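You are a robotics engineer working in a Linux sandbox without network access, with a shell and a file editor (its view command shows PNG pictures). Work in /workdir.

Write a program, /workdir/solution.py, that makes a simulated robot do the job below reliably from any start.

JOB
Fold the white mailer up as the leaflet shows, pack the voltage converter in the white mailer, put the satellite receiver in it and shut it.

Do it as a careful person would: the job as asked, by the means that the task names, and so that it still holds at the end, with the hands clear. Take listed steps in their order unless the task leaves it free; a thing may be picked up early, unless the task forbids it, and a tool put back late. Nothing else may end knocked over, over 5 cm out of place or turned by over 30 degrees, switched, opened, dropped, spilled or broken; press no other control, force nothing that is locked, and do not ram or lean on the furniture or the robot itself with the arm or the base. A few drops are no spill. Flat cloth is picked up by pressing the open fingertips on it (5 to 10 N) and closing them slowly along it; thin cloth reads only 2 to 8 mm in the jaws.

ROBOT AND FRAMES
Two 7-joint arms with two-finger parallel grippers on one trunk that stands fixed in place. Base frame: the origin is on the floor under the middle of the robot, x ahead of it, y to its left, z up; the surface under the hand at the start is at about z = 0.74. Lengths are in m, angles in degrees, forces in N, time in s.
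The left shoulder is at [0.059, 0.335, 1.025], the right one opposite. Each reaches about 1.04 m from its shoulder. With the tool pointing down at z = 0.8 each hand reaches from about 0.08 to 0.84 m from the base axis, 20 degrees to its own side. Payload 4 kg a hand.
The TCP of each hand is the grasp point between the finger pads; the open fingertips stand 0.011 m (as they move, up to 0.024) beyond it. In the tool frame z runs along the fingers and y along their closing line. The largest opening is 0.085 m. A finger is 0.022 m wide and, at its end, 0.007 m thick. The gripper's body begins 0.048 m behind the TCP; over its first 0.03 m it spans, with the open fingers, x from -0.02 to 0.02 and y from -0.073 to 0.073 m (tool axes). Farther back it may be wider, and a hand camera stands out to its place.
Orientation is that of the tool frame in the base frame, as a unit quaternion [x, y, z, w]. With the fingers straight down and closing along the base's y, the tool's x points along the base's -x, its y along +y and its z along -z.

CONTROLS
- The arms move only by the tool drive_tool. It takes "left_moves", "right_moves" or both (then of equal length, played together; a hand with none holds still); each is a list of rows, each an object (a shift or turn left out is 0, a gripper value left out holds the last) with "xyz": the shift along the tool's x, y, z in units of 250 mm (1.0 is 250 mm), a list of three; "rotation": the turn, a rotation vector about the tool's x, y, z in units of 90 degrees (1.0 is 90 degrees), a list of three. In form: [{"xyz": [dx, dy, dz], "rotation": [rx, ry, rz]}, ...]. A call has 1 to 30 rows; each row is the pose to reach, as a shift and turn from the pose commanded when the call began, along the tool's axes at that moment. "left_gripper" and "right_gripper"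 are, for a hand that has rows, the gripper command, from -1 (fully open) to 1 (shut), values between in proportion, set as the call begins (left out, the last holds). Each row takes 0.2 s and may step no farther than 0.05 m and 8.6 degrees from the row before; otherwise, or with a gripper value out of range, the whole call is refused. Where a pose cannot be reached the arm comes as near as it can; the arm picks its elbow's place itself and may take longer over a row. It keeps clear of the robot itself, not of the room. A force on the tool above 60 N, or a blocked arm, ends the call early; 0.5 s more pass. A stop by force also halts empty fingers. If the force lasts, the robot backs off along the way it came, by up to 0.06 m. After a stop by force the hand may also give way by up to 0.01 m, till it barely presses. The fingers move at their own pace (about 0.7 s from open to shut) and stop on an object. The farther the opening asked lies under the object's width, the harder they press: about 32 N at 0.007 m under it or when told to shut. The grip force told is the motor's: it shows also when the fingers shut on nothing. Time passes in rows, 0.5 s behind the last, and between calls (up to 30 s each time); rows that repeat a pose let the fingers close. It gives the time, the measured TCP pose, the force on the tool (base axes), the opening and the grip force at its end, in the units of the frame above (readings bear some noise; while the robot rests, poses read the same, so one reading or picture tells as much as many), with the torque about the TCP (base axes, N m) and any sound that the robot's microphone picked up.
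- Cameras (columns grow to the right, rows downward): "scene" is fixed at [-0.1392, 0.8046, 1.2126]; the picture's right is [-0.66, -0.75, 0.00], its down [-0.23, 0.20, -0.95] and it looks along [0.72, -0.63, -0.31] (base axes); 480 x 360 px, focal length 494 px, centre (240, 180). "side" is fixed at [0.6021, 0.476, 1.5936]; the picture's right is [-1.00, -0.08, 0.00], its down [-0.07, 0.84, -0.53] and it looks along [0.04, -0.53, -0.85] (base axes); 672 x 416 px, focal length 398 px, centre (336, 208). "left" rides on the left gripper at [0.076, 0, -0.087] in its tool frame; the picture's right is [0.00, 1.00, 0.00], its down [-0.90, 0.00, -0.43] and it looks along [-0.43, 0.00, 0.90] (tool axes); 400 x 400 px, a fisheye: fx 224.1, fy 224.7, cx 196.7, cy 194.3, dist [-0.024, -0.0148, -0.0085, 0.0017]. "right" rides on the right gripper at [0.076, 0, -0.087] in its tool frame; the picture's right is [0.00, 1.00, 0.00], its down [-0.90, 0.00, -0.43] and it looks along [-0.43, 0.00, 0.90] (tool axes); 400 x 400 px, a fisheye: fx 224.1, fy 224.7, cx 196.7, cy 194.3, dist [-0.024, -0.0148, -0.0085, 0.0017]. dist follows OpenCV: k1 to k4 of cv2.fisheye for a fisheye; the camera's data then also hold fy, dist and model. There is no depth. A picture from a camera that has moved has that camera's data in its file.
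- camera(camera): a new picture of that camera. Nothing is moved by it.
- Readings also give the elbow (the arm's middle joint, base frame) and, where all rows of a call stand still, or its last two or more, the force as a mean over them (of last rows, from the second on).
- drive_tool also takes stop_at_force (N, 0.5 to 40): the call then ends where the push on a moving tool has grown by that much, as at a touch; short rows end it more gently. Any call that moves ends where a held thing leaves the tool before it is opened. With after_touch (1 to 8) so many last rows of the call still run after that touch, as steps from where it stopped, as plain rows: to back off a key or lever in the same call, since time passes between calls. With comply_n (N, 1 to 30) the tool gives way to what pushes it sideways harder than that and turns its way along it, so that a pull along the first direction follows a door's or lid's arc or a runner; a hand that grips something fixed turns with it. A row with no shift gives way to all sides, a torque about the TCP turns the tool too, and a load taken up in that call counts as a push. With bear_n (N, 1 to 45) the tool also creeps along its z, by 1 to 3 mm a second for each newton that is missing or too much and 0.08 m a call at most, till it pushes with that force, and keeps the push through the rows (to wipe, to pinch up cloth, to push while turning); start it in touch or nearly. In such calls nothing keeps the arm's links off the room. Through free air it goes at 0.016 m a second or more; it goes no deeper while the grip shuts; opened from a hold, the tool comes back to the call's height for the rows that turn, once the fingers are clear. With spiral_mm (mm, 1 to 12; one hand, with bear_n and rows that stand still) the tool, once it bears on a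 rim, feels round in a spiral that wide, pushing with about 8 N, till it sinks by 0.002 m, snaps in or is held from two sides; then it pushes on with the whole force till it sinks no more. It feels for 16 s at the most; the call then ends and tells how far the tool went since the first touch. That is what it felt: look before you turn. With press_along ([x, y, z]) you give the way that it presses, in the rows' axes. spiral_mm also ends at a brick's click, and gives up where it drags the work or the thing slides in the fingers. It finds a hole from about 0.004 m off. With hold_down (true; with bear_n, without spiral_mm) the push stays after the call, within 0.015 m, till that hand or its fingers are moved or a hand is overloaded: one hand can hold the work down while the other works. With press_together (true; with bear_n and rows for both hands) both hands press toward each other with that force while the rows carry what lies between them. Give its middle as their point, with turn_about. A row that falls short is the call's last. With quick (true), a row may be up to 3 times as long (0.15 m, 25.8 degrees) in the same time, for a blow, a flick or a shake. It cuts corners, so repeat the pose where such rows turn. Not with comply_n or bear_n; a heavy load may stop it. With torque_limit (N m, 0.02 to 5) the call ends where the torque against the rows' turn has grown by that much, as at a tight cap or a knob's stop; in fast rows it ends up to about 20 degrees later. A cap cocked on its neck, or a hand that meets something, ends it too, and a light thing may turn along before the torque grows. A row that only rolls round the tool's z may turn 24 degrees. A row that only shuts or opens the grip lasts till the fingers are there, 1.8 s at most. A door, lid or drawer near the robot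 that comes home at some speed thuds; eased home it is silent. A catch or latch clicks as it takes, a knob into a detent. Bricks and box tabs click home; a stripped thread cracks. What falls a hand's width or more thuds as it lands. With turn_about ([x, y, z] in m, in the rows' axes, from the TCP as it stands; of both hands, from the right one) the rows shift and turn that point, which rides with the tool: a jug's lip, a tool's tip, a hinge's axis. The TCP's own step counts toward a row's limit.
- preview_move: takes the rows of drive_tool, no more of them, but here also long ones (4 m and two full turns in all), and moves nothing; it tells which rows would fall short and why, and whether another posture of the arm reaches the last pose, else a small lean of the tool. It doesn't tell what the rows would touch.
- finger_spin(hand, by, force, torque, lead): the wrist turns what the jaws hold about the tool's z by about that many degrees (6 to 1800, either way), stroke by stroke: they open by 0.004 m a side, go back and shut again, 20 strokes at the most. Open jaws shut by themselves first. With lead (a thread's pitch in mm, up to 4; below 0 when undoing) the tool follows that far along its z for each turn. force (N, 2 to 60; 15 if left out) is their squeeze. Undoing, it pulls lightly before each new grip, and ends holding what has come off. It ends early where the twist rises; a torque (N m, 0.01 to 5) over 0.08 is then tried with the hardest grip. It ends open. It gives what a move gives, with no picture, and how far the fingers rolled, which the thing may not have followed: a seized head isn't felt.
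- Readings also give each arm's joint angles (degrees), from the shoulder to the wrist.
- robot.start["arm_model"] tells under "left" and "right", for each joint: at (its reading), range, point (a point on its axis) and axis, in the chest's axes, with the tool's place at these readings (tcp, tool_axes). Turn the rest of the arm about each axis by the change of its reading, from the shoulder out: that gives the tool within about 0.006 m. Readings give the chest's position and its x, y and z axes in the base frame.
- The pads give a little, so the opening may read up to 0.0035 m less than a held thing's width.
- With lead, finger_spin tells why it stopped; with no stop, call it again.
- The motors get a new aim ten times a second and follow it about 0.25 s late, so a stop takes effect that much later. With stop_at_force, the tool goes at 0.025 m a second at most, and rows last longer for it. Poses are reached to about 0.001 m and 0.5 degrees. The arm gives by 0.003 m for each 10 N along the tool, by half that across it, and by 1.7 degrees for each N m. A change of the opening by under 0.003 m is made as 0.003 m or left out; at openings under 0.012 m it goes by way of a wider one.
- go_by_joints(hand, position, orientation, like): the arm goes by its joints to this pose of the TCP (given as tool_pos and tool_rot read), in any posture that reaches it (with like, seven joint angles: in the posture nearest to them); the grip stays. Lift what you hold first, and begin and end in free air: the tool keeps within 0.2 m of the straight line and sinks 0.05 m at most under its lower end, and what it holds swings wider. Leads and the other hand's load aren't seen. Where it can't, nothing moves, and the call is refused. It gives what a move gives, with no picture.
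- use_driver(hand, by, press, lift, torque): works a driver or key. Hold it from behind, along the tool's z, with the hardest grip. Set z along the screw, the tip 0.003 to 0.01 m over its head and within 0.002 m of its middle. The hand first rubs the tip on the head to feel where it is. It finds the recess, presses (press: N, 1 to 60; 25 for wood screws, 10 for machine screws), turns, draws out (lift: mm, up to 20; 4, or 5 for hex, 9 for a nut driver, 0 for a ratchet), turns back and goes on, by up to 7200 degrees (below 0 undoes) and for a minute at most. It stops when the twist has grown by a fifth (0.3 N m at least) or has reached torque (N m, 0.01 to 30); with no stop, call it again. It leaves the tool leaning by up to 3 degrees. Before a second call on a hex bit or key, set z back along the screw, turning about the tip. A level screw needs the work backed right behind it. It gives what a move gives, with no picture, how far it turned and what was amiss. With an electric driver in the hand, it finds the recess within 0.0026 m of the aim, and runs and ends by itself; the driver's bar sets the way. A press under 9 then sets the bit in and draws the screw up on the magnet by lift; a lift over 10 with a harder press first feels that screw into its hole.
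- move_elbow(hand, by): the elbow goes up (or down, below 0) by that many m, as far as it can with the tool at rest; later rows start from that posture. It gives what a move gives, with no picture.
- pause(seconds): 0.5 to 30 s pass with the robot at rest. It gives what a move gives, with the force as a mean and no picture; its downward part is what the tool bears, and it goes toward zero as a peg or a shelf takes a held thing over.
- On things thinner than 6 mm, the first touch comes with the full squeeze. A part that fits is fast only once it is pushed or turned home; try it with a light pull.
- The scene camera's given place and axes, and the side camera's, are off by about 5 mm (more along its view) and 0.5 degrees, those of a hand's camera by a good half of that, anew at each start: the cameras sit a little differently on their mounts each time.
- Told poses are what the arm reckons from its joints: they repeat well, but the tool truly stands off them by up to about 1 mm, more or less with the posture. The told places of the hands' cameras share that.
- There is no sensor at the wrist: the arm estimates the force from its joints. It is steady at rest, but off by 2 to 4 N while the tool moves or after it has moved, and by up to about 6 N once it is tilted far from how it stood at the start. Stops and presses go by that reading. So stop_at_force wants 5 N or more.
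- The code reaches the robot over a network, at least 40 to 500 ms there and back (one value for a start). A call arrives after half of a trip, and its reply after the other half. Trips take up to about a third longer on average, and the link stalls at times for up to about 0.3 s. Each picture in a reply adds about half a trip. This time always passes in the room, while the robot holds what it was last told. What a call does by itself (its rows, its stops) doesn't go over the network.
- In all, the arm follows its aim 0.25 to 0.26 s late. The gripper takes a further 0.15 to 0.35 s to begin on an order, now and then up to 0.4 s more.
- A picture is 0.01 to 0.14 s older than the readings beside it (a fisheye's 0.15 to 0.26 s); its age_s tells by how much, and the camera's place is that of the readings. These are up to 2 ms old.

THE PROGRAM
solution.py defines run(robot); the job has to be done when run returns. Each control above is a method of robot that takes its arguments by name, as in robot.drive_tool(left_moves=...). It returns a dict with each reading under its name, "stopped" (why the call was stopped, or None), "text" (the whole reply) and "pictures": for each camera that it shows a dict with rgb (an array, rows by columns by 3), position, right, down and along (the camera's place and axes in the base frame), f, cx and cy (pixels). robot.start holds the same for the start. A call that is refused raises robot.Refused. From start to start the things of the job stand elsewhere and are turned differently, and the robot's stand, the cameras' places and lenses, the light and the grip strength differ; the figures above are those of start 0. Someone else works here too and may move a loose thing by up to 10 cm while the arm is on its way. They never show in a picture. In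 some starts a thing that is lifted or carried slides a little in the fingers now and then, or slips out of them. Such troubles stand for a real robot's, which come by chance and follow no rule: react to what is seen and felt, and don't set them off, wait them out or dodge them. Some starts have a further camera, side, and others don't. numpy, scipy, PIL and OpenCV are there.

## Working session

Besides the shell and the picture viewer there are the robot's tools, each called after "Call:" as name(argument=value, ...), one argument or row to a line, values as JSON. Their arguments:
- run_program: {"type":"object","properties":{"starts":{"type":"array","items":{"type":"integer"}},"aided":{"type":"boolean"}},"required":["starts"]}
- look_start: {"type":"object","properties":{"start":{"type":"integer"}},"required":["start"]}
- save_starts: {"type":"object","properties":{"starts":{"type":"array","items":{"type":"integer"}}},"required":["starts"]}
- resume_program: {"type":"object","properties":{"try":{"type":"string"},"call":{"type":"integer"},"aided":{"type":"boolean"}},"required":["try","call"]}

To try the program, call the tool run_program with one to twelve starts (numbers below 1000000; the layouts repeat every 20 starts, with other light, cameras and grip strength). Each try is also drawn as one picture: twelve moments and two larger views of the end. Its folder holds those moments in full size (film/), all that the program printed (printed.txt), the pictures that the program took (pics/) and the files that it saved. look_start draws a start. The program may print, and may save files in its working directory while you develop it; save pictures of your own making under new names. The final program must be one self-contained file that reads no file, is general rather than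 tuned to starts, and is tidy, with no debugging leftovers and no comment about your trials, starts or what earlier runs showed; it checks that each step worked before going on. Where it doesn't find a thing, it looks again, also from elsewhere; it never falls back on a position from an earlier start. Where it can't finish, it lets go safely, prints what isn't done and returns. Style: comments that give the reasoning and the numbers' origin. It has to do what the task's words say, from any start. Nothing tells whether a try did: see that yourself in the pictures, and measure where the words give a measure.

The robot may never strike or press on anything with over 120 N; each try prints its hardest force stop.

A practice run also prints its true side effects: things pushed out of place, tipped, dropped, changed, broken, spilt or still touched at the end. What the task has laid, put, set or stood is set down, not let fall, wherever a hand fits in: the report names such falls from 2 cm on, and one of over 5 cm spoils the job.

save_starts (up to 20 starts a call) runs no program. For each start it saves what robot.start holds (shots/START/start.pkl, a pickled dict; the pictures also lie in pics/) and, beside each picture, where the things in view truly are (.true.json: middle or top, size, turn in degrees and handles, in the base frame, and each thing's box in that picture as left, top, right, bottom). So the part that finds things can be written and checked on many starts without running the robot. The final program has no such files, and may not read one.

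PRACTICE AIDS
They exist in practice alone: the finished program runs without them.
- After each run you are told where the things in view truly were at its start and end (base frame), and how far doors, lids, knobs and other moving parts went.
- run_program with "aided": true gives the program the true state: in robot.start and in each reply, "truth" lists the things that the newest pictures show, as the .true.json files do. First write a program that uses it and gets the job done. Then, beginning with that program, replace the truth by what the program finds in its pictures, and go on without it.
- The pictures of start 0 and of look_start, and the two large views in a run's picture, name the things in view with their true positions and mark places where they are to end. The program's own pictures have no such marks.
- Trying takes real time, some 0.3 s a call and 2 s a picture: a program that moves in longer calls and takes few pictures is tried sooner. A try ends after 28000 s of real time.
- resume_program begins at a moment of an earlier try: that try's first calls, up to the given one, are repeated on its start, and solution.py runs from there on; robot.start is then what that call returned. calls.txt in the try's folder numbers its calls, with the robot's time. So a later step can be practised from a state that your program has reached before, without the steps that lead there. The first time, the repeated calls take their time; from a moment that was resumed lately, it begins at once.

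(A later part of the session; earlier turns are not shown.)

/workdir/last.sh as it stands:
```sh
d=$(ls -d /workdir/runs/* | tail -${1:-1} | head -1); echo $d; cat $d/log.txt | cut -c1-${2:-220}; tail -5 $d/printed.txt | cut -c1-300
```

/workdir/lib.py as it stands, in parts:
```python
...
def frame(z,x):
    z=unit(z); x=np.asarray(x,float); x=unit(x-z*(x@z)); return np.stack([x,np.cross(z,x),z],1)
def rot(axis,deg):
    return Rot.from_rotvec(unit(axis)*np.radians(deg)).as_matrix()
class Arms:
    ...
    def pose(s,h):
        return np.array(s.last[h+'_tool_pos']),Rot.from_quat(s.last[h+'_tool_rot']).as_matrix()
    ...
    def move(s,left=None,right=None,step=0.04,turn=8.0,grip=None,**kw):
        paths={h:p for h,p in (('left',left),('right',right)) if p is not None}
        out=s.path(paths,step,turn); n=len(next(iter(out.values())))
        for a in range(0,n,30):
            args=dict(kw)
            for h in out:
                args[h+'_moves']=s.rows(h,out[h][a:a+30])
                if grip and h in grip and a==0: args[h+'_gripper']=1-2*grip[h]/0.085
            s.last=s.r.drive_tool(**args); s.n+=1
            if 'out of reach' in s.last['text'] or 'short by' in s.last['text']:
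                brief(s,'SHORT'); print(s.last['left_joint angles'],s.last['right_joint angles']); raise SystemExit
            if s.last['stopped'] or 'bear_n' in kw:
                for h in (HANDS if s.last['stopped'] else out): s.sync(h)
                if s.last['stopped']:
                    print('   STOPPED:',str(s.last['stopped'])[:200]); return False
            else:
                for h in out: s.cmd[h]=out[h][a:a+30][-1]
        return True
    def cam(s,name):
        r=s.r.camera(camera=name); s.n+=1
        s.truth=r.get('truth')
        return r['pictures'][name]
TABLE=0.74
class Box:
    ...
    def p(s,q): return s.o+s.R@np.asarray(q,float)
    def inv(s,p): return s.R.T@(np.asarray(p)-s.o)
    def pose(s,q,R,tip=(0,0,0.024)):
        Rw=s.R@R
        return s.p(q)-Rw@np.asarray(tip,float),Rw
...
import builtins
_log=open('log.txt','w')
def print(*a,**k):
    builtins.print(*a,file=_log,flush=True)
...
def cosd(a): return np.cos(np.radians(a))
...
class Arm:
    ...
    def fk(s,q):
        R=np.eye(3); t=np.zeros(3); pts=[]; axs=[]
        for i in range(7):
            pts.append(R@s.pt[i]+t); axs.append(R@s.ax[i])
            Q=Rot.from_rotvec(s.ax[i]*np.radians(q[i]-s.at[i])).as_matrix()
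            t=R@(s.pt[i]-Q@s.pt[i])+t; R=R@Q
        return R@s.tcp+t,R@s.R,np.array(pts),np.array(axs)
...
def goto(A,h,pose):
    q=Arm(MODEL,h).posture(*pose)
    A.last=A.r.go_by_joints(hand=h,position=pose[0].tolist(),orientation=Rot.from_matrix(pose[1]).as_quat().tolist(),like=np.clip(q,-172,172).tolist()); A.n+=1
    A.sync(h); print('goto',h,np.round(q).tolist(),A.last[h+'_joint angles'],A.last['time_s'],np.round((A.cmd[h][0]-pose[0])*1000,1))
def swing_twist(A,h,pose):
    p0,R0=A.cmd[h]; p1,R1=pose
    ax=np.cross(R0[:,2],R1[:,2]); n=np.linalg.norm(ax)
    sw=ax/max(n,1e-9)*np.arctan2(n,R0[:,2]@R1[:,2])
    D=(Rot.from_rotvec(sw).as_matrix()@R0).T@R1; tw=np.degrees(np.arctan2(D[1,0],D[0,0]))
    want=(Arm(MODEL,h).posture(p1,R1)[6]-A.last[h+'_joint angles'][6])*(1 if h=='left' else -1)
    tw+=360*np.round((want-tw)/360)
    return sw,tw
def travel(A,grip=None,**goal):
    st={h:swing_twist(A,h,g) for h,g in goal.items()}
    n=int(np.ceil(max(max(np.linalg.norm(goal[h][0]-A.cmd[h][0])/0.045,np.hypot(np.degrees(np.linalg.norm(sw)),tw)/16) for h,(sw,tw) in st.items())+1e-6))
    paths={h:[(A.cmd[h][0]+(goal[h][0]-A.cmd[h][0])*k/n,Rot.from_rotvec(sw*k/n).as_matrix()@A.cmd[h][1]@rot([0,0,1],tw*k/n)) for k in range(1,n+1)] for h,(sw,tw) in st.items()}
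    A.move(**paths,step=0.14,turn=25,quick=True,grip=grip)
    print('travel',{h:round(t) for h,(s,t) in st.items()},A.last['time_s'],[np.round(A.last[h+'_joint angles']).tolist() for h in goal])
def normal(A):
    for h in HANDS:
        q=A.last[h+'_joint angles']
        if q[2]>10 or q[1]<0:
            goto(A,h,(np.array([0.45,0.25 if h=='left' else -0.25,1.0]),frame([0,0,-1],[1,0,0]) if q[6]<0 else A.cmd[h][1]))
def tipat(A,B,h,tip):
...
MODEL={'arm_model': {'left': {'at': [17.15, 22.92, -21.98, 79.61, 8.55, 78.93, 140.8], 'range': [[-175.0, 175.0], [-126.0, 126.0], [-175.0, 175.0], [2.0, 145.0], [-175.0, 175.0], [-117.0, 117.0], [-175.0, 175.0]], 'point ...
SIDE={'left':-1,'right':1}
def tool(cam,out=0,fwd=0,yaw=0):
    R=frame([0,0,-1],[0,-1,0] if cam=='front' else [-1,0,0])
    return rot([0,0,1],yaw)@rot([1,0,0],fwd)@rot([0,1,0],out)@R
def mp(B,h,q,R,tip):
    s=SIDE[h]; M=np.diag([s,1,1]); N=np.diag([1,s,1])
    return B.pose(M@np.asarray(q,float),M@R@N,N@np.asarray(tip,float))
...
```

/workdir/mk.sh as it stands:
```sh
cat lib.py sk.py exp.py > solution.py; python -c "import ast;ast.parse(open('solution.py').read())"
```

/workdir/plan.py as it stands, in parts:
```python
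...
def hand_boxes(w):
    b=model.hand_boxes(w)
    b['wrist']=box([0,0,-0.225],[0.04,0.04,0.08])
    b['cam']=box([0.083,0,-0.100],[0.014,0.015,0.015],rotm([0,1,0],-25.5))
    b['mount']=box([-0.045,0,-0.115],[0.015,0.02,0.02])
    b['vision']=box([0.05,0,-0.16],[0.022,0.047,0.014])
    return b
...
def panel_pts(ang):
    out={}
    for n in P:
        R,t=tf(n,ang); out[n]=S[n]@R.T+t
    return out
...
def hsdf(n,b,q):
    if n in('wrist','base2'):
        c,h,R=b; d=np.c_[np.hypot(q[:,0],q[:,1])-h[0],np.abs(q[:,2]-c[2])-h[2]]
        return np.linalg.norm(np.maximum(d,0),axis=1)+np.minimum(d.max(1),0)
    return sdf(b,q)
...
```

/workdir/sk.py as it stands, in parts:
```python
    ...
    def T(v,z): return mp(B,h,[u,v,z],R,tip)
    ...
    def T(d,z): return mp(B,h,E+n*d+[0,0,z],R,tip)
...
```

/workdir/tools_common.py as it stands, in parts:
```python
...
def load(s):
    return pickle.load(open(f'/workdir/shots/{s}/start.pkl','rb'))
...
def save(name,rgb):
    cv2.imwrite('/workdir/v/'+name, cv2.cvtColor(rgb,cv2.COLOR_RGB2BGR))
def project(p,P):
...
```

```bash
cd /workdir && python -c "
from tools_common import *
for s in range(20):
    t=load(s); print(s,np.round(t['left_joint angles']).astype(int).tolist(),np.round(t['right_joint angles']).astype(int).tolist(),np.round(t['left_tool_pos'],2).tolist(),np.round(t['right_tool_pos'],2).tolist())
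print(t['arm_model']['left']['range'])
"
```

```text
0 [-11, 33, -49, 83, 25, 76, 140] [-14, 33, -50, 86, 26, 74, 141] [0.51, 0.18, 0.99] [0.51, -0.2, 0.99]
1 [14, 21, -23, 78, 8, 83, 143] [-35, 23, -61, 85, 20, 84, 154] [0.45, 0.11, 1.07] [0.46, -0.28, 1.07]
2 [26, 29, -16, 82, 8, 70, 137] [18, 23, 52, 90, -18, 76, -143] [0.46, 0.04, 0.98] [0.47, -0.46, 1.03]
3 [24, 29, -20, 79, 10, 73, 136] [37, 20, 61, 87, -18, 83, -156] [0.46, 0.04, 1.0] [0.47, -0.37, 1.07]
4 [17, 23, -22, 80, 9, 79, 141] [-35, 23, -58, 93, 20, 75, 154] [0.45, 0.09, 1.05] [0.46, -0.29, 1.03]
5 [-14, 32, -48, 88, 24, 71, 143] [-37, 22, -58, 92, 20, 76, 155] [0.5, 0.2, 0.98] [0.46, -0.3, 1.03]
6 [38, 18, -6, 87, 2, 75, 135] [-26, 35, -46, 80, 25, 76, 158] [0.37, 0.04, 1.03] [0.55, -0.32, 0.99]
7 [-6, 30, -40, 82, 20, 75, 145] [-25, 32, -60, 89, 28, 76, 142] [0.51, 0.18, 1.0] [0.49, -0.24, 1.0]
8 [0, 18, -36, 82, 10, 83, 144] [-37, 22, -60, 90, 19, 79, 156] [0.43, 0.15, 1.08] [0.46, -0.29, 1.05]
9 [-5, 32, -42, 79, 21, 77, 143] [-24, 32, -59, 90, 28, 74, 141] [0.52, 0.17, 1.0] [0.49, -0.23, 0.99]
10 [-6, 26, -37, 78, 16, 80, 150] [-18, 31, -54, 84, 26, 78, 142] [0.51, 0.19, 1.04] [0.5, -0.21, 1.01]
11 [20, 28, -22, 83, 11, 71, 137] [34, 30, 60, 88, -26, 78, -151] [0.46, 0.06, 0.99] [0.52, -0.36, 1.01]
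12 [7, 21, -31, 84, 11, 79, 141] [123, -29, 92, 91, 29, 88, 148] [0.44, 0.12, 1.05] [0.44, -0.32, 1.08]
13 [6, 33, -30, 76, 16, 75, 144] [-32, 40, -62, 82, 35, 79, 149] [0.53, 0.13, 0.99] [0.54, -0.32, 0.99]
14 [22, 23, -17, 72, 7, 86, 142] [20, 23, 48, 94, -18, 71, -148] [0.45, 0.08, 1.08] [0.48, -0.43, 1.0]
15 [19, 23, -20, 76, 8, 83, 141] [-30, 26, -61, 82, 22, 86, 150] [0.45, 0.08, 1.06] [0.48, -0.26, 1.08]
16 [-9, 26, -38, 82, 16, 78, 150] [-35, 23, -59, 89, 20, 79, 154] [0.5, 0.21, 1.03] [0.46, -0.29, 1.05]
17 [20, 24, -20, 80, 8, 78, 140] [-27, 31, -65, 84, 29, 83, 142] [0.45, 0.08, 1.03] [0.49, -0.24, 1.04]
18 [6, 30, -46, 79, 21, 80, 128] [-39, 33, -79, 85, 33, 88, 140] [0.45, 0.07, 1.03] [0.47, -0.28, 1.07]
19 [11, 35, -28, 71, 16, 77, 142] [34, 41, 71, 85, -39, 81, -142] [0.53, 0.1, 0.99] [0.55, -0.36, 0.97]
[[-175.0, 175.0], [-126.0, 126.0], [-175.0, 175.0], [2.0, 145.0], [-175.0, 175.0], [-117.0, 117.0], [-175.0, 175.0]]
```

```bash
cd /workdir && python - <<'E'
s=open('lib.py').read()
a=s.index('def swing_twist'); b=s.index('def travel')
s=s[:a]+'''def bearing(h,R):
    # where the camera points once the tool is stood upright: 0 toward the robot, 90 inward, 180 away
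    ax=np.cross(R[:,2],[0,0,-1]); n=np.linalg.norm(ax)
    x=Rot.from_rotvec(ax/max(n,1e-9)*np.arctan2(n,-R[2,2])).apply(R[:,0])
    return (np.degrees(np.arctan2(x[1]*SIDE[h],-x[0]))+60)%360-60
def swing_twist(A,h,pose):
    p0,R0=A.cmd[h]; p1,R1=pose
    ax=np.cross(R0[:,2],R1[:,2]); n=np.linalg.norm(ax)
    sw=ax/max(n,1e-9)*np.arctan2(n,R0[:,2]@R1[:,2])
    D=(Rot.from_rotvec(sw).as_matrix()@R0).T@R1; tw=np.degrees(np.arctan2(D[1,0],D[0,0]))
    want=(bearing(h,R1)-bearing(h,R0))*SIDE[h]
    tw+=360*np.round((want-tw)/360)
    return sw,tw
'''+s[b:]
s=s.replace("print(s.last['left_joint angles'],s.last['right_joint angles']); raise SystemExit","print(s.last['left_joint angles'],s.last['right_joint angles'])\n                if STRICT: raise SystemExit")
s+="\nSTRICT=True\n"
s=s.replace("""            goto(A,h,(np.array([0.45,0.25 if h=='left' else -0.25,1.0]),frame([0,0,-1],[1,0,0]) if q[6]<0 else A.cmd[h][1]))""","""            goto(A,h,(np.array([0.45,0.25 if h=='left' else -0.25,1.0]),frame([0,0,-1],[-1,-0.6*(-SIDE[h]),0])))""")
open('lib.py','w').write(s)
E
cat > exp.py <<'E'
def run(robot):
    global STRICT; STRICT=False
    A=Arms(robot); normal(A); ht=(0,0,0.024)
    for x,y in ((0.37,0.08),(0.50,0.08)):
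      B=Box(x,y,-90); B.o[2]+=0.06
      for h,o in (('right','left'),('left','right')):
        print(x,h)
        travel(A,**{o:(np.array([0.45,-0.4*SIDE[o],1.05]),frame([0,0,-1],[-1,0.6*SIDE[o],0]))})
        for q,R in (([0.06,0.03,0.0],tool('front',35)),([0.13,0.07,0.02],tool('front',45)),([0.05,0.03,0.02],tool('front',45,18)),([0.13,-0.07,0.02],tool('front',15)),([0.18,0,0.0],tool('front',3)),([0.09,0,0.06],tool('front',30)),([0.09,0,0.0],tool('front',0))):
            travel(A,**{h:mp(B,h,q,R,ht)})
E
./mk.sh
```

```text
(no output)
```

Call:
run_program(
  starts=[4],
)

```text
start 4: the program ran to its end; ended at 61 s after 32 calls; force stops 0; side effects: none; picture: runs/024_start4/film.png
truly, at the start (base frame, m): white mailer middle [0.368, 0.089, 0.741], turned -97.0 degrees; voltage converter middle [0.596, -0.269, 0.761], turned 116.0 degrees; white mailer inside top [0.372, 0.088, 0.743], turned -97.0 degrees; satellite receiver middle [0.512, -0.311, 0.761], turned 116.0 degrees; small work board middle [0.554, -0.29, 0.746], turned 116.0 degrees; white mailer back wall middle [0.452, 0.078, 0.741], turned to -0.0 degrees (shut 90.0, open 0.0); white mailer lid middle [0.534, 0.068, 0.741], turned to -0.0 degrees (shut 90.0, open 0.0); white mailer left back ear middle [0.464, 0.192, 0.741], turned to 0.0 degrees (shut 90.0, open 0.0); white mailer right back ear middle [0.437, -0.034, 0.741], turned to 0.0 degrees (shut 90.0, open 0.0); white mailer left lid wing middle [0.547, 0.172, 0.741], turned to 0.0 degrees (shut 90.0, open 0.0); white mailer right lid wing middle [0.522, -0.035, 0.741], turned to 0.0 degrees (shut 90.0, open 0.0); white mailer left outer wall middle [0.383, 0.212, 0.741], turned to -0.0 degrees (shut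 90.0, open 0.0); white mailer right outer wall middle [0.353, -0.034, 0.741], turned to -0.0 degrees (shut 90.0, open 0.0); white mailer tuck flap middle [0.613, 0.059, 0.741], turned to -0.0 degrees (shut 90.0, open 0.0); white mailer front wall middle [0.285, 0.099, 0.741], turned to 0.0 degrees (shut 90.0, open 0.0); white mailer left wall top middle [0.387, 0.246, 0.741], turned to 0.0 degrees (shut 90.0, open 0.0)
truly, at the end (base frame, m): white mailer middle [0.368, 0.089, 0.741], turned -97.0 degrees; voltage converter middle [0.596, -0.269, 0.761], turned 116.0 degrees; white mailer inside top [0.372, 0.088, 0.743], turned -97.0 degrees; satellite receiver middle [0.512, -0.311, 0.761], turned 116.0 degrees; white mailer left back ear middle [0.464, 0.192, 0.741], turned to 0.0 degrees (shut 90.0, open 0.0); white mailer left lid wing middle [0.547, 0.172, 0.741], turned to 0.0 degrees (shut 90.0, open 0.0); white mailer back wall middle [0.452, 0.078, 0.741], turned to -0.0 degrees (shut 90.0, open 0.0); white mailer lid middle [0.534, 0.068, 0.741], turned to -0.0 degrees (shut 90.0, open 0.0); white mailer left outer wall middle [0.383, 0.212, 0.741], turned to -0.0 degrees (shut 90.0, open 0.0); white mailer left wall top middle [0.387, 0.246, 0.741], turned to 0.0 degrees (shut 90.0, open 0.0); white mailer left inner wall middle [0.391, 0.279, 0.741], turned to 0.0 degrees (shut 90.0, open 0.0); white mailer tuck flap middle [0.613, 0.059, 0.741], turned to -0.0 degrees (shut 90.0, open 0.0); white mailer left front ear middle [0.299, 0.212, 0.741], turned to -0.0 degrees (shut 90.0, open 0.0); white mailer right lid wing middle [0.522, -0.035, 0.741], turned to 0.0 degrees (shut 90.0, open 0.0); white mailer right back ear middle [0.437, -0.034,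 0.741], turned to 0.0 degrees (shut 90.0, open 0.0); white mailer front wall middle [0.285, 0.099, 0.741], turned to 0.0 degrees (shut 90.0, open 0.0)
truly, parts that move: white mailer back wall turns from 90 (shut) to 0 (open) degrees: -0 at the start, -0 to -0 on the way, -0 at the end; white mailer lid turns from 90 (shut) to 0 (open) degrees: -0 at the start, -0 to -0 on the way, -0 at the end; white mailer left back ear turns from 90 (shut) to 0 (open) degrees: 0 at the start, 0 to 0 on the way, 0 at the end; white mailer right back ear turns from 90 (shut) to 0 (open) degrees: 0 at the start, 0 to 0 on the way, 0 at the end; white mailer left lid wing turns from 90 (shut) to 0 (open) degrees: 0 at the start, 0 to 0 on the way, 0 at the end; white mailer right lid wing turns from 90 (shut) to 0 (open) degrees: 0 at the start, 0 to 0 on the way, 0 at the end; white mailer left outer wall turns from 90 (shut) to 0 (open) degrees: -0 at the start, -0 to -0 on the way, -0 at the end; white mailer right outer wall turns from 90 (shut) to 0 (open) degrees: -0 at the start, -0 to -0 on the way, -0 at the end
```

```bash
cd /workdir && ./last.sh 1 260 | sed 's/\.0//g'
```

```text
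/workdir/runs/024_start4
0.37 right
travel {'left': -31} 2.8 [[-17, 13, -8, 91, 2, 76, 158]]
travel {'right': 0} 5.2 [[-8, 49, -49, 119, 22, 9, 134]]
   STOPPED: stopped in row 2 (right hand): the arm was blocked (upper arm on something outside); the commanded pose is now the measured one
travel {'right': 0} 7.1 [[-19, 54, -56, 119, 26, 11, 140]]
travel {'right': -11} 8.5 [[-3, 46, -39, 135, 23, -27, 146]]
travel {'right': 9} 10.1 [[13, 26, -34, 128, 10, 20, 128]]
travel {'right': 0} 11.2 [[16, 31, -25, 117, 19, 34, 127]]
travel {'right': 0} 12.4 [[-10, 34, -51, 121, 4, 19, 144]]
travel {'right': 0} 13.9 [[30, 38, -24, 104, 21, 43, 115]]
0.37 left
travel {'right': 31} 17.5 [[-24, 13, -18, 91, 4, 76, 155]]
travel {'left': 31} 20.6 [[-37, 49, -53, 126, 7, 18, 170]]
travel {'left': 0} 21.6 [[-57, 65, -67, 115, 21, 36, 170]]
travel {'left': 13} 23.1 [[-46, 54, -55, 139, 43, -8, 153]]
travel {'left': -9} 24.5 [[-39, 29, -62, 139, 29, 24, 135]]
travel {'left': 0} 26.2 [[-26, 32, -48, 128, 38, 34, 131]]
travel {'left': 0} 27.5 [[-50, 43, -72, 127, 23, 30, 148]]
travel {'left': 0} 28.9 [[-3, 33, -41, 122, 36, 38, 116]]
0.5 right
travel {'left': -31} 31.9 [[-45, 18, -47, 90, 13, 78, 146]]
travel {'right': -31} 35.6 [[-8, 56, -45, 95, 6, 27, 157]]
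   STOPPED: stopped in row 2 (right hand): the arm was blocked (upper arm on something outside); the commanded pose is now the measured one
travel {'right': 0} 37.5 [[-18, 60, -53, 94, 11, 30, 161]]
travel {'right': -11} 38.9 [[-15, 57, -51, 112, 33, -2, 146]]
travel {'right': 9} 40.3 [[2, 37, -38, 108, 17, 33, 135]]
travel {'right': 0} 41.6 [[7, 43, -30, 95, 24, 47, 134]]
travel {'right': 0} 43.6 [[-11, 46, -50, 98, 11, 35, 148]]
travel {'right': 0} 45.5 [[22, 48, -26, 82, 22, 55, 127]]
0.5 left
travel {'right': 31} 49.1 [[-28, 14, -23, 91, 6, 76, 153]]
travel {'left': 31} 52.1 [[-34, 60, -59, 100, 23, 36, 158]]
travel {'left': 0} 53.9 [[-47, 75, -74, 89, 30, 52, 163]]
travel {'left': 13} 55.4 [[-47, 73, -74, 115, 62, 22, 138]]
travel {'left': -9} 56.6 [[-39, 51, -72, 117, 49, 47, 123]]
travel {'left': 0} 58.4 [[-30, 53, -63, 104, 53, 58, 127]]
travel {'left': 0} 59.6 [[-42, 61, -78, 103, 41, 50, 137]]
travel {'left': 0} 60.7 [[-15, 53, -60, 99, 53, 61, 116]]
```

```bash
cd /workdir && cat > t3.py <<'E'
from tools_common import *
ims=[]
for s in range(20):
    st=load(s); P=st['pictures']; p=P.get('side')
    xs=np.arange(1.15,0.05,-0.005); ys=np.arange(0.0,-0.9,-0.005)
    X,Y=np.meshgrid(xs,ys,indexing='ij'); G=np.stack([X,Y,np.full_like(X,0.74)],-1)
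    if p is None: p=P['scene']
    uv=project(p,G).astype(np.float32); im=cv2.remap(p['rgb'],uv[...,0],uv[...,1],cv2.INTER_LINEAR)
    im=np.clip(im*1.3,0,255).astype(np.uint8)
    for y in (-0.4,-0.5,-0.6,-0.7): im[::4,int(round(-y/0.005))]=(0,255,255) if y==-0.5 else (0,255,0)
    cv2.putText(im,str(s),(2,14),0,0.5,(255,0,0),2); ims.append(im)
ims.append(ims[0]*0)
save('a.png',np.vstack([np.hstack(ims[i:i+7]) for i in (0,7,14)]))
E
python t3.py
```

```text
(no output)
```

View /workdir/v/a.png

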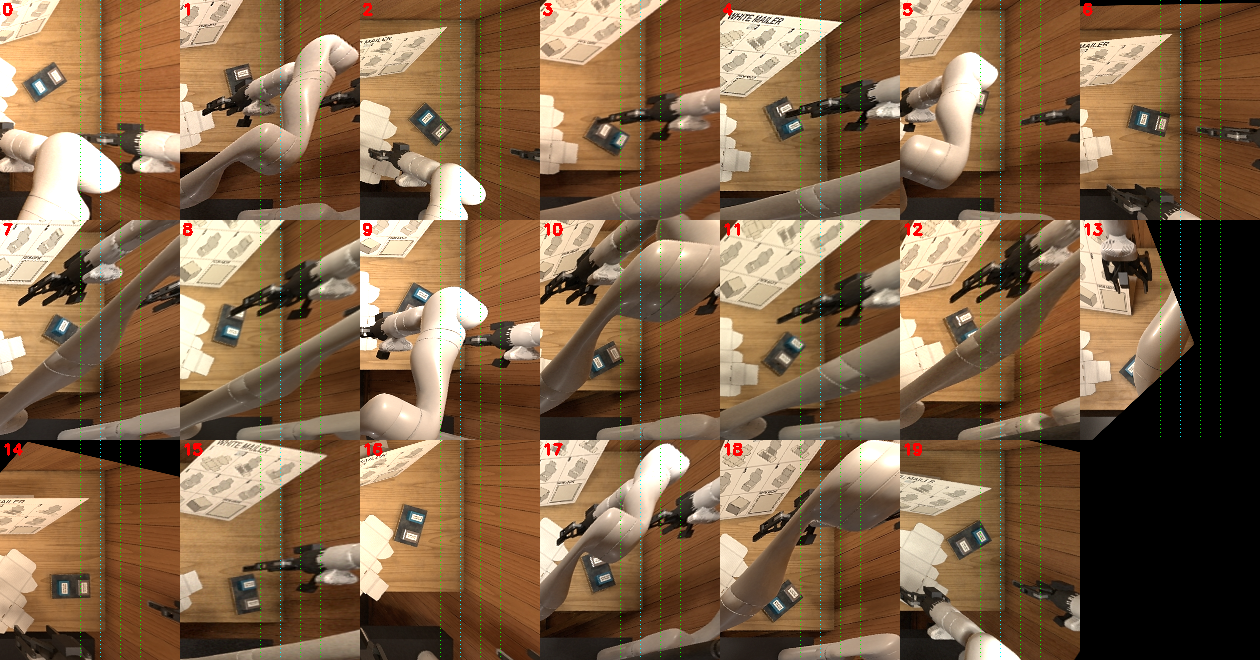

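View /workdir/runs/024_start4/film.png

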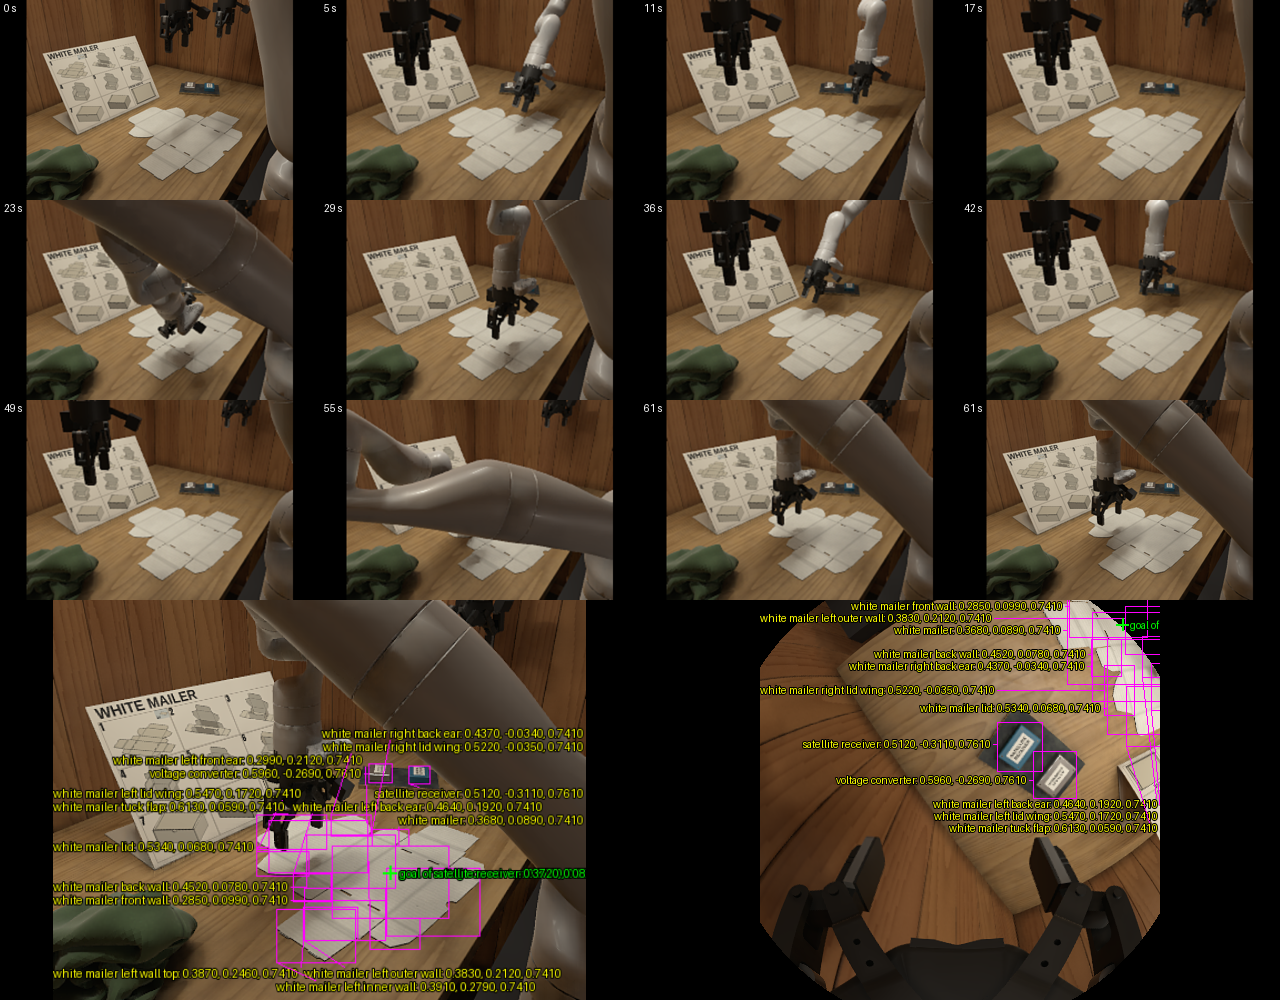

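```bash
cd /workdir && cat > ikm.py <<'E'
import numpy as np, builtins
src=open('lib.py').read().replace("_log=open('log.txt','w')","_log=None")
exec(src); print=builtins.print
class Sim:
    def __init__(s,h,q,gain=0.0,pw=3,W=None):
        s.h=h; s.a=Arm(MODEL,h); s.q=np.array(q,float); s.gain=gain; s.pw=pw; s.W=np.ones(7) if W is None else np.array(W,float)
    def step(s,p,R):
        a=s.a; mid=a.rng.mean(1); half=(a.rng[:,1]-a.rng[:,0])/2
        for k in range(3):
            p0,R0,pts,axs=a.fk(s.q)
            e=np.r_[p-p0,0.3*Rot.from_matrix(R@R0.T).as_rotvec()]
            J=np.r_[np.cross(axs,p0-pts).T,0.3*axs.T]
            Ji=(s.W[:,None]*J.T)@np.linalg.inv(J@(s.W[:,None]*J.T)+1e-6*np.eye(6))
            g=-s.gain*((s.q-mid)/half)**s.pw*(k==0)
            s.q=s.q+np.degrees(Ji@e+(np.eye(7)-Ji@J)@g)
    def go(s,pose):
        p0,R0,_,_=s.a.fk(s.q)
        class A: cmd={s.h:(p0,R0)}
        sw,tw=swing_twist(A,s.h,pose)
        n=int(np.ceil(max(np.linalg.norm(pose[0]-p0)/0.02,np.hypot(np.degrees(np.linalg.norm(sw)),tw)/5)+1e-6))
        for k in range(1,n+1): s.step(p0+(pose[0]-p0)*k/n,Rot.from_rotvec(sw*k/n).as_matrix()@R0@rot([0,0,1],tw*k/n))
        return s.q
    def elbow(s): return s.a.fk(s.q)[2][3]
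if __name__=='__main__':
    P=(([0.06,0.03,0.0],tool('front',35)),([0.13,0.07,0.02],tool('front',45)),([0.05,0.03,0.02],tool('front',45,18)),([0.13,-0.07,0.02],tool('front',15)),([0.18,0,0.0],tool('front',3)),([0.09,0,0.06],tool('front',30)),([0.09,0,0.0],tool('front',0)))
    D={('right',0.37):[[-35,23,-58,93,20,75,154],[-8,49,-49,119,22,9,134],[-19,54,-56,119,26,11,140],[-3,46,-39,135,23,-27,146],[13,26,-34,128,10,20,128],[16,31,-25,117,19,34,127],[-10,34,-51,121,4,19,144],[30,38,-24,104,21,43,115]],
       ('left',0.37):[[-17,13,-8,91,2,76,158],[-37,49,-53,126,7,18,170],[-57,65,-67,115,21,36,170],[-46,54,-55,139,43,-8,153],[-39,29,-62,139,29,24,135],[-26,32,-48,128,38,34,131],[-50,43,-72,127,23,30,148],[-3,33,-41,122,36,38,116]],
       ('right',0.5):[[-24,13,-18,91,4,76,155],[-8,56,-45,95,6,27,157],[-18,60,-53,94,11,30,161],[-15,57,-51,112,33,-2,146],[2,37,-38,108,17,33,135],[7,43,-30,95,24,47,134],[-11,46,-50,98,11,35,148],[22,48,-26,82,22,55,127]],
       ('left',0.5):[[-45,18,-47,90,13,78,146],[-34,60,-59,100,23,36,158],[-47,75,-74,89,30,52,163],[-47,73,-74,115,62,22,138],[-39,51,-72,117,49,47,123],[-30,53,-63,104,53,58,127],[-42,61,-78,103,41,50,137],[-15,53,-60,99,53,61,116]]}
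    for (h,x),Q in D.items():
        B=Box(x,0.08,-90); B.o[2]+=0.06
        for i,(q,R) in enumerate(P):
            S=Sim(h,Q[i]); r=S.go(mp(B,h,q,R,(0,0,0.024)))
            print(h,x,np.round(r-Q[i+1]).astype(int).tolist(),np.round(Sim(h,Q[i+1]).elbow(),3))
E
python ikm.py
```

```text
right 0.37 [0, 0, 0, 0, -2, -1, 2] [ 0.37  -0.381  1.305]
right 0.37 [-14, 8, -8, -1, 1, 6, 7] [ 0.376 -0.448  1.277]
right 0.37 [0, 0, 1, -1, 2, 0, -2] [ 0.359 -0.352  1.32 ]
right 0.37 [0, 0, 0, 0, -1, 0, 1] [ 0.238 -0.296  1.405]
right 0.37 [1, 0, 1, 0, -1, -1, 1] [ 0.268 -0.277  1.387]
right 0.37 [0, 0, 0, 0, -1, 0, 2] [ 0.286 -0.378  1.377]
right 0.37 [2, -1, 4, 0, -3, 0, 3] [ 0.286 -0.207  1.358]
left 0.37 [10, -8, 16, 0, -42, 3, 40] [0.306 0.525 1.305]
left 0.37 [2, -5, 7, 0, -12, -2, 12] [0.259 0.653 1.208]
left 0.37 [-1, 2, -2, 0, -14, 1, 15] [0.289 0.578 1.277]
left 0.37 [1, 0, 1, 0, -1, -1, 2] [0.209 0.462 1.396]
left 0.37 [1, 0, 1, -1, 0, 0, 0] [0.254 0.433 1.384]
left 0.37 [1, 0, 1, 0, -1, 0, 0] [0.234 0.553 1.337]
left 0.37 [1, 0, 1, 0, -1, 0, 1] [0.285 0.349 1.38 ]
right 0.5 [4, -3, 7, 0, -14, 0, 12] [ 0.402 -0.385  1.264]
right 0.5 [-7, 4, -3, -3, -5, 4, 9] [ 0.402 -0.449  1.24 ]
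right 0.5 [0, 0, -1, 0, -18, 0, 17] [ 0.396 -0.428  1.258]
right 0.5 [-3, 2, -4, 0, 5, 1, -5] [ 0.31  -0.328  1.363]
right 0.5 [1, 0, 1, 0, -1, 0, 0] [ 0.343 -0.301  1.335]
right 0.5 [0, 0, 0, 0, 0, 0, 0] [ 0.352 -0.395  1.321]
right 0.5 [-1, 0, 0, 0, 2, 0, -1] [ 0.35  -0.219  1.309]
left 0.5 [2, -2, 5, 0, -8, -1, 6] [0.355 0.539 1.24 ]
left 0.5 [2, -4, 8, 0, -10, -2, 8] [0.329 0.633 1.14 ]
left 0.5 [2, -6, 8, 0, -20, -7, 18] [0.326 0.63  1.154]
left 0.5 [0, 0, 0, -1, 0, 0, 0] [0.305 0.541 1.295]
left 0.5 [0, 0, 0, -1, 0, 0, -1] [0.344 0.504 1.283]
left 0.5 [0, 0, 0, 0, 0, 1, 0] [0.324 0.582 1.234]
left 0.5 [1, -1, 2, -1, -2, -1, 1] [0.379 0.424 1.283]
```

```bash
cd /workdir && cat > t4.py <<'E'
from plan import *
import itertools,sys
sind=lambda a:np.sin(np.radians(a)); cosd=lambda a:np.cos(np.radians(a))
def tool(out=0,fwd=0,roll=0):
    return rot([1,0,0],fwd)@rot([0,1,0],out)@rot([0,0,1],-roll)@frame([0,0,-1],[0,-1,0])
def ear(t,th,e,R,a0=0.036,r0=0.02):
    O=np.array([0.09,t*0.054,0.0015]); r=np.array([0,t*cosd(th),sind(th)]); nrm=np.array([0,-t*sind(th),cosd(th)]); u=np.array([1.,0,0])
    a=cosd(e)*u+sind(e)*nrm; n=-sind(e)*u+cosd(e)*nrm
    return pose(O+a0*a+r0*r-n*(0.0015+0.011*abs(R[:,0]@n)+0.0076*abs(R[:,1]@n)),R,(0,0,0.024))
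HB=hand_boxes(0)
def clr(ps,pts,skip):
    p,R=ps; best=(9,'')
    for pn,P_ in pts.items():
        q=(P_-p)@R
        if np.linalg.norm(q,axis=1).min()>0.3: continue
        for n,b in HB.items():
            if pn==skip and n.startswith(('pad','back')): continue
            d=hsdf(n,b,q).min()-H
            if d<best[0]: best=(d,pn+':'+n)
    return best
if __name__=='__main__':
  for t,thB,thF in ((1,62,66),(1,91,91)):
    for e in (0,30,60,90,125,165):
        ang={'B':thB,'F':thF,'L':2,'rB':e}; pts={k:v for k,v in panel_pts(ang).items() if k[0]!='l'}
        print(thB,'e',e)
        for roll in (0,40,80):
            row=[]
            for out in (25,35,45):
                res=[(clr(ear(t,thB,e,tool(out,f,roll)),pts,'rB'),f) for f in (-20,-10,0,10,20)]
                (d,w),f=max(res); row.append(f'{d*1000:5.1f} f{f:3d} {w:12s}')
            print('   roll',roll,*row)
E
time python t4.py
```

```text
62 e 0
   roll 0   9.0 f 20 rB:fol+        8.6 f 20 rB:fol+        9.3 f 20 rB:fol+     
   roll 40   9.0 f 20 rO:pad-        9.1 f 20 rO:pad-       10.0 f-20 rB:fol-     
   roll 80   9.3 f 20 rW:coup+       9.2 f 20 rB:fol+        9.7 f 20 rB:fol+     
62 e 30
   roll 0   8.0 f  0 rB:fol+       11.5 f  0 rB:fol+       13.6 f-10 rO:pad-     
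   roll 40   8.5 f 20 rB:fol+       11.3 f 20 rB:fol+       13.2 f 20 rO:pad-     
   roll 80   7.8 f 10 rB:fol+       12.8 f-20 rO:pad-       11.4 f-20 rO:pad-     
62 e 60
   roll 0  15.5 f-10 rB:spring+    19.2 f-10 rB:spring+    22.4 f  0 rO:pad-     
   roll 40  14.6 f 20 rB:spring+    18.7 f 20 rB:spring+    20.1 f 20 rO:pad-     
   roll 80  12.3 f 10 rB:fol+       16.5 f 10 rB:fol+       19.4 f-10 rO:pad+     
62 e 90
   roll 0  19.5 f 20 rB:spring+    23.1 f 20 rB:spring+    25.3 f 10 B:pad-      
   roll 40  22.8 f 20 rB:spring+    26.6 f 20 rB:spring+    25.6 f 20 rO:pad-     
   roll 80  20.4 f 20 rB:fol+       24.2 f 20 rB:fol+       23.6 f 10 rO:pad-     
62 e 125
   roll 0  24.0 f 20 B:pad-        22.4 f 20 B:pad-        21.5 f  0 B:pad-      
   roll 40  22.9 f 20 B:pad+        22.0 f 20 B:pad+        22.0 f 20 B:pad+      
   roll 80  24.6 f 20 B:pad+        22.8 f 10 B:pad+        20.7 f 20 B:pad+      
62 e 165
   roll 0   7.6 f  0 B:pad-         7.2 f 20 B:pad-         7.3 f 10 B:pad-      
   roll 40   8.4 f 20 B:pad+         8.4 f 20 B:pad+         8.4 f 20 B:pad+      
   roll 80   6.5 f 10 B:pad+         6.6 f 10 B:pad+         7.0 f 20 B:pad+      
91 e 0
   roll 0  16.1 f-20 rB:spring+    16.7 f-20 rB:fol-       16.6 f-20 rO:pad-     
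   roll 40   7.1 f-10 rW:cam        14.2 f-20 rW:cam        15.4 f-20 rO:pad-     
   roll 80   6.8 f-20 rW:base       13.7 f-20 rO:pad-       12.3 f-20 rO:pad-     
91 e 30
   roll 0   3.7 f 20 rW:base       10.1 f 20 rW:base        9.6 f 20 rO:pad-     
   roll 40   8.5 f-20 rW:cam        10.4 f-10 rO:pad-       10.9 f 20 rO:pad-     
   roll 80   5.4 f-20 rW:base       10.5 f 10 rO:pad-       10.0 f-10 rO:pad+     
91 e 60
   roll 0  11.3 f 20 rO:pad-       10.2 f 20 rO:pad-       10.9 f 10 rO:pad-     
   roll 40   5.1 f 20 rW:coup+       5.0 f 20 rW:coup+      10.7 f 20 rO:pad-     
   roll 80  -2.0 f 20 rW:coup+       9.5 f 20 rO:pad-        9.8 f-10 rO:pad+     
91 e 90
   roll 0  11.0 f 20 rO:pad-       11.7 f 10 rO:pad-       10.7 f 10 rO:pad-     
   roll 40  12.9 f 20 rW:base       12.1 f 20 rO:pad-       10.5 f 20 rO:pad-     
   roll 80  -0.8 f 20 rW:coup+       2.1 f 20 rW:coup+       8.3 f 10 rO:pad-     
91 e 125
   roll 0  10.1 f 20 rW:mount       9.7 f 20 rW:mount      10.7 f 10 floor:pad-  
   roll 40  11.0 f 20 rW:base        9.3 f 20 rW:base        7.1 f 20 rW:base     
   roll 80  -0.6 f 20 rW:coup+      -2.8 f 20 rW:coup+      -3.5 f 20 rW:coup+    
91 e 165
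   roll 0  -5.3 f 20 rW:mount      -7.8 f 20 rW:mount      -5.0 f 10 rW:mount    
   roll 40  -2.5 f 20 rW:mount      -1.7 f 20 rW:base       -3.0 f 20 rW:base     
   roll 80  -8.0 f 20 L:coup+       -7.8 f 20 rW:coup+      -7.7 f 20 rW:coup+    
real	0m7.074s
user	0m7.198s
sys	0m0.060s
```

```bash
cd /workdir && cat > t5.py <<'E'
from t4 import *
for th,rolls in ((60,(0,30)),(91,(0,))):
  PT={e:{k:v for k,v in panel_pts({'B':th,'F':max(th,66),'L':2,'rB':e}).items() if k[0]!='l'} for e in (0,20,45,90,130,165)}
  for roll in rolls:
    for out in (30,36,42):
      for df in (14,22,30):
        f=th-90+df; row=[]
        for e,ee,skip in ((-28,0,''),(0,20,'rB'),(45,45,'rB'),(90,90,'rB'),(130,130,'rB'),(165,165,'rB')):
            o=np.interp(e,[30,130],[out,20]); a0=np.interp(e,[0,60],[0.043,0.036]); r0=np.interp(e,[0,60],[0.028,0.022])
            d,w=clr(ear(1,th,e,tool(o,f,roll),a0,r0),PT[ee],skip); row.append(f'{d*1000:5.1f} {w:11s}')
        print(th,roll,out,f'{f:3d}',*row)
E
python t5.py
```

```text
60 0 30 -16  -5.0 rW:base      -7.8 rW:coup+      6.7 rW:base       5.9 rW:mount     -0.5 rW:mount    -10.9 rW:mount   
60 0 30  -8  -7.9 rW:coup+     -0.5 rW:coup+     16.7 rB:fol+      16.4 rB:spring+   15.6 rW:mount      0.8 rW:mount   
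60 0 30   0  -7.5 rW:coup+      7.8 rW:fol+      16.0 rB:fol+      18.9 rB:spring+   20.4 rB:spring+    7.9 B:pad-     
60 0 36 -16  -4.1 rW:coup+     -2.5 rW:coup+      8.8 rW:base       6.4 rW:mount     -0.5 rW:mount    -10.9 rW:mount   
60 0 36  -8  -8.0 rW:coup+      2.2 rW:coup+     18.5 rB:fol+      17.4 rB:spring+   15.6 rW:mount      0.8 rW:mount   
60 0 36   0  -4.8 rW:coup+     11.2 rW:coup+     17.8 rB:spring+   19.7 rB:spring+   20.4 rB:spring+    7.9 B:pad-     
60 0 42 -16  -2.7 rW:coup+      7.3 rW:coup+     15.0 rW:base       7.0 rW:mount     -0.5 rW:mount    -10.9 rW:mount   
60 0 42  -8  -2.9 rW:coup+      7.9 rW:coup+     20.3 rB:spring+   18.4 rB:spring+   15.6 rW:mount      0.8 rW:mount   
60 0 42   0  -1.3 rW:coup+     15.1 rW:coup+     19.6 rB:spring+   20.6 rB:spring+   20.4 rB:spring+    7.9 B:pad-     
60 30 30 -16  -3.3 rW:base       2.3 rW:base      -2.4 rW:coup+      8.2 rW:base      -2.9 rW:mount    -10.4 rW:mount   
60 30 30  -8  -6.8 rW:base      -7.9 rW:coup+     10.6 rW:coup+     20.5 rB:coup+     12.8 rW:mount      1.6 rW:mount   
60 30 30   0  -7.3 rW:drv+      -2.1 rW:coup+     14.5 rB:fol+      21.2 rB:spring+   18.3 rB:spring+    8.7 B:pad+     
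60 30 36 -16   1.6 rW:base       6.9 rW:coup+     -2.3 rW:coup+      8.1 rW:base      -2.9 rW:mount    -10.4 rW:mount   
60 30 36  -8  -0.1 rW:base       0.2 rW:coup+     10.7 rW:coup+     21.5 rB:coup+     12.8 rW:mount      1.6 rW:mount   
60 30 36   0  -5.7 rW:coup+      5.1 rW:coup+     16.2 rB:fol+      22.1 rB:spring+   18.3 rB:spring+    8.7 B:pad+     
60 30 42 -16   7.9 rW:base      11.1 rW:coup+      5.2 rW:coup+      8.0 rW:base      -2.9 rW:mount    -10.4 rW:mount   
60 30 42  -8   8.6 rB:spring-    7.8 rW:coup+     12.5 rW:coup+     21.4 rW:base      12.8 rW:mount      1.6 rW:mount   
60 30 42   0  -0.6 rW:coup+     12.2 rW:coup+     18.1 rB:fol+      23.0 rB:spring+   18.3 rB:spring+    8.7 B:pad+     
91 0 30  15  -5.0 rW:base      -7.8 rW:coup+      6.7 rW:base       5.9 rW:mount     -0.5 rW:mount    -10.9 rW:mount   
91 0 30  23  -7.9 rW:coup+     -0.5 rW:coup+     14.0 rO:pad-      12.6 rO:pad-      13.1 floor:pad-    0.8 rW:mount   
91 0 30  31  -7.5 rW:coup+      7.8 rW:fol+      12.8 rO:pad-      11.4 rO:pad-      11.8 floor:pad-    7.9 B:pad-     
91 0 36  15  -4.1 rW:coup+     -2.5 rW:coup+      8.8 rW:base       6.4 rW:mount     -0.5 rW:mount    -10.9 rW:mount   
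91 0 36  23  -8.0 rW:coup+      2.2 rW:coup+     13.4 rO:pad-      12.3 rO:pad-      13.1 floor:pad-    0.8 rW:mount   
91 0 36  31  -4.8 rW:coup+     11.2 rW:coup+     12.3 rO:pad-      11.2 rO:pad-      11.8 floor:pad-    7.9 B:pad-     
91 0 42  15  -2.7 rW:coup+      7.3 rW:coup+     14.2 rO:pad-       7.0 rW:mount     -0.5 rW:mount    -10.9 rW:mount   
91 0 42  23  -2.9 rW:coup+      7.9 rW:coup+     13.0 rO:pad-      12.1 rO:pad-      13.1 floor:pad-    0.8 rW:mount   
91 0 42  31  -1.3 rW:coup+     15.1 rW:coup+     11.9 rO:pad-      10.9 rO:pad-      11.8 floor:pad-    7.9 B:pad-     
```

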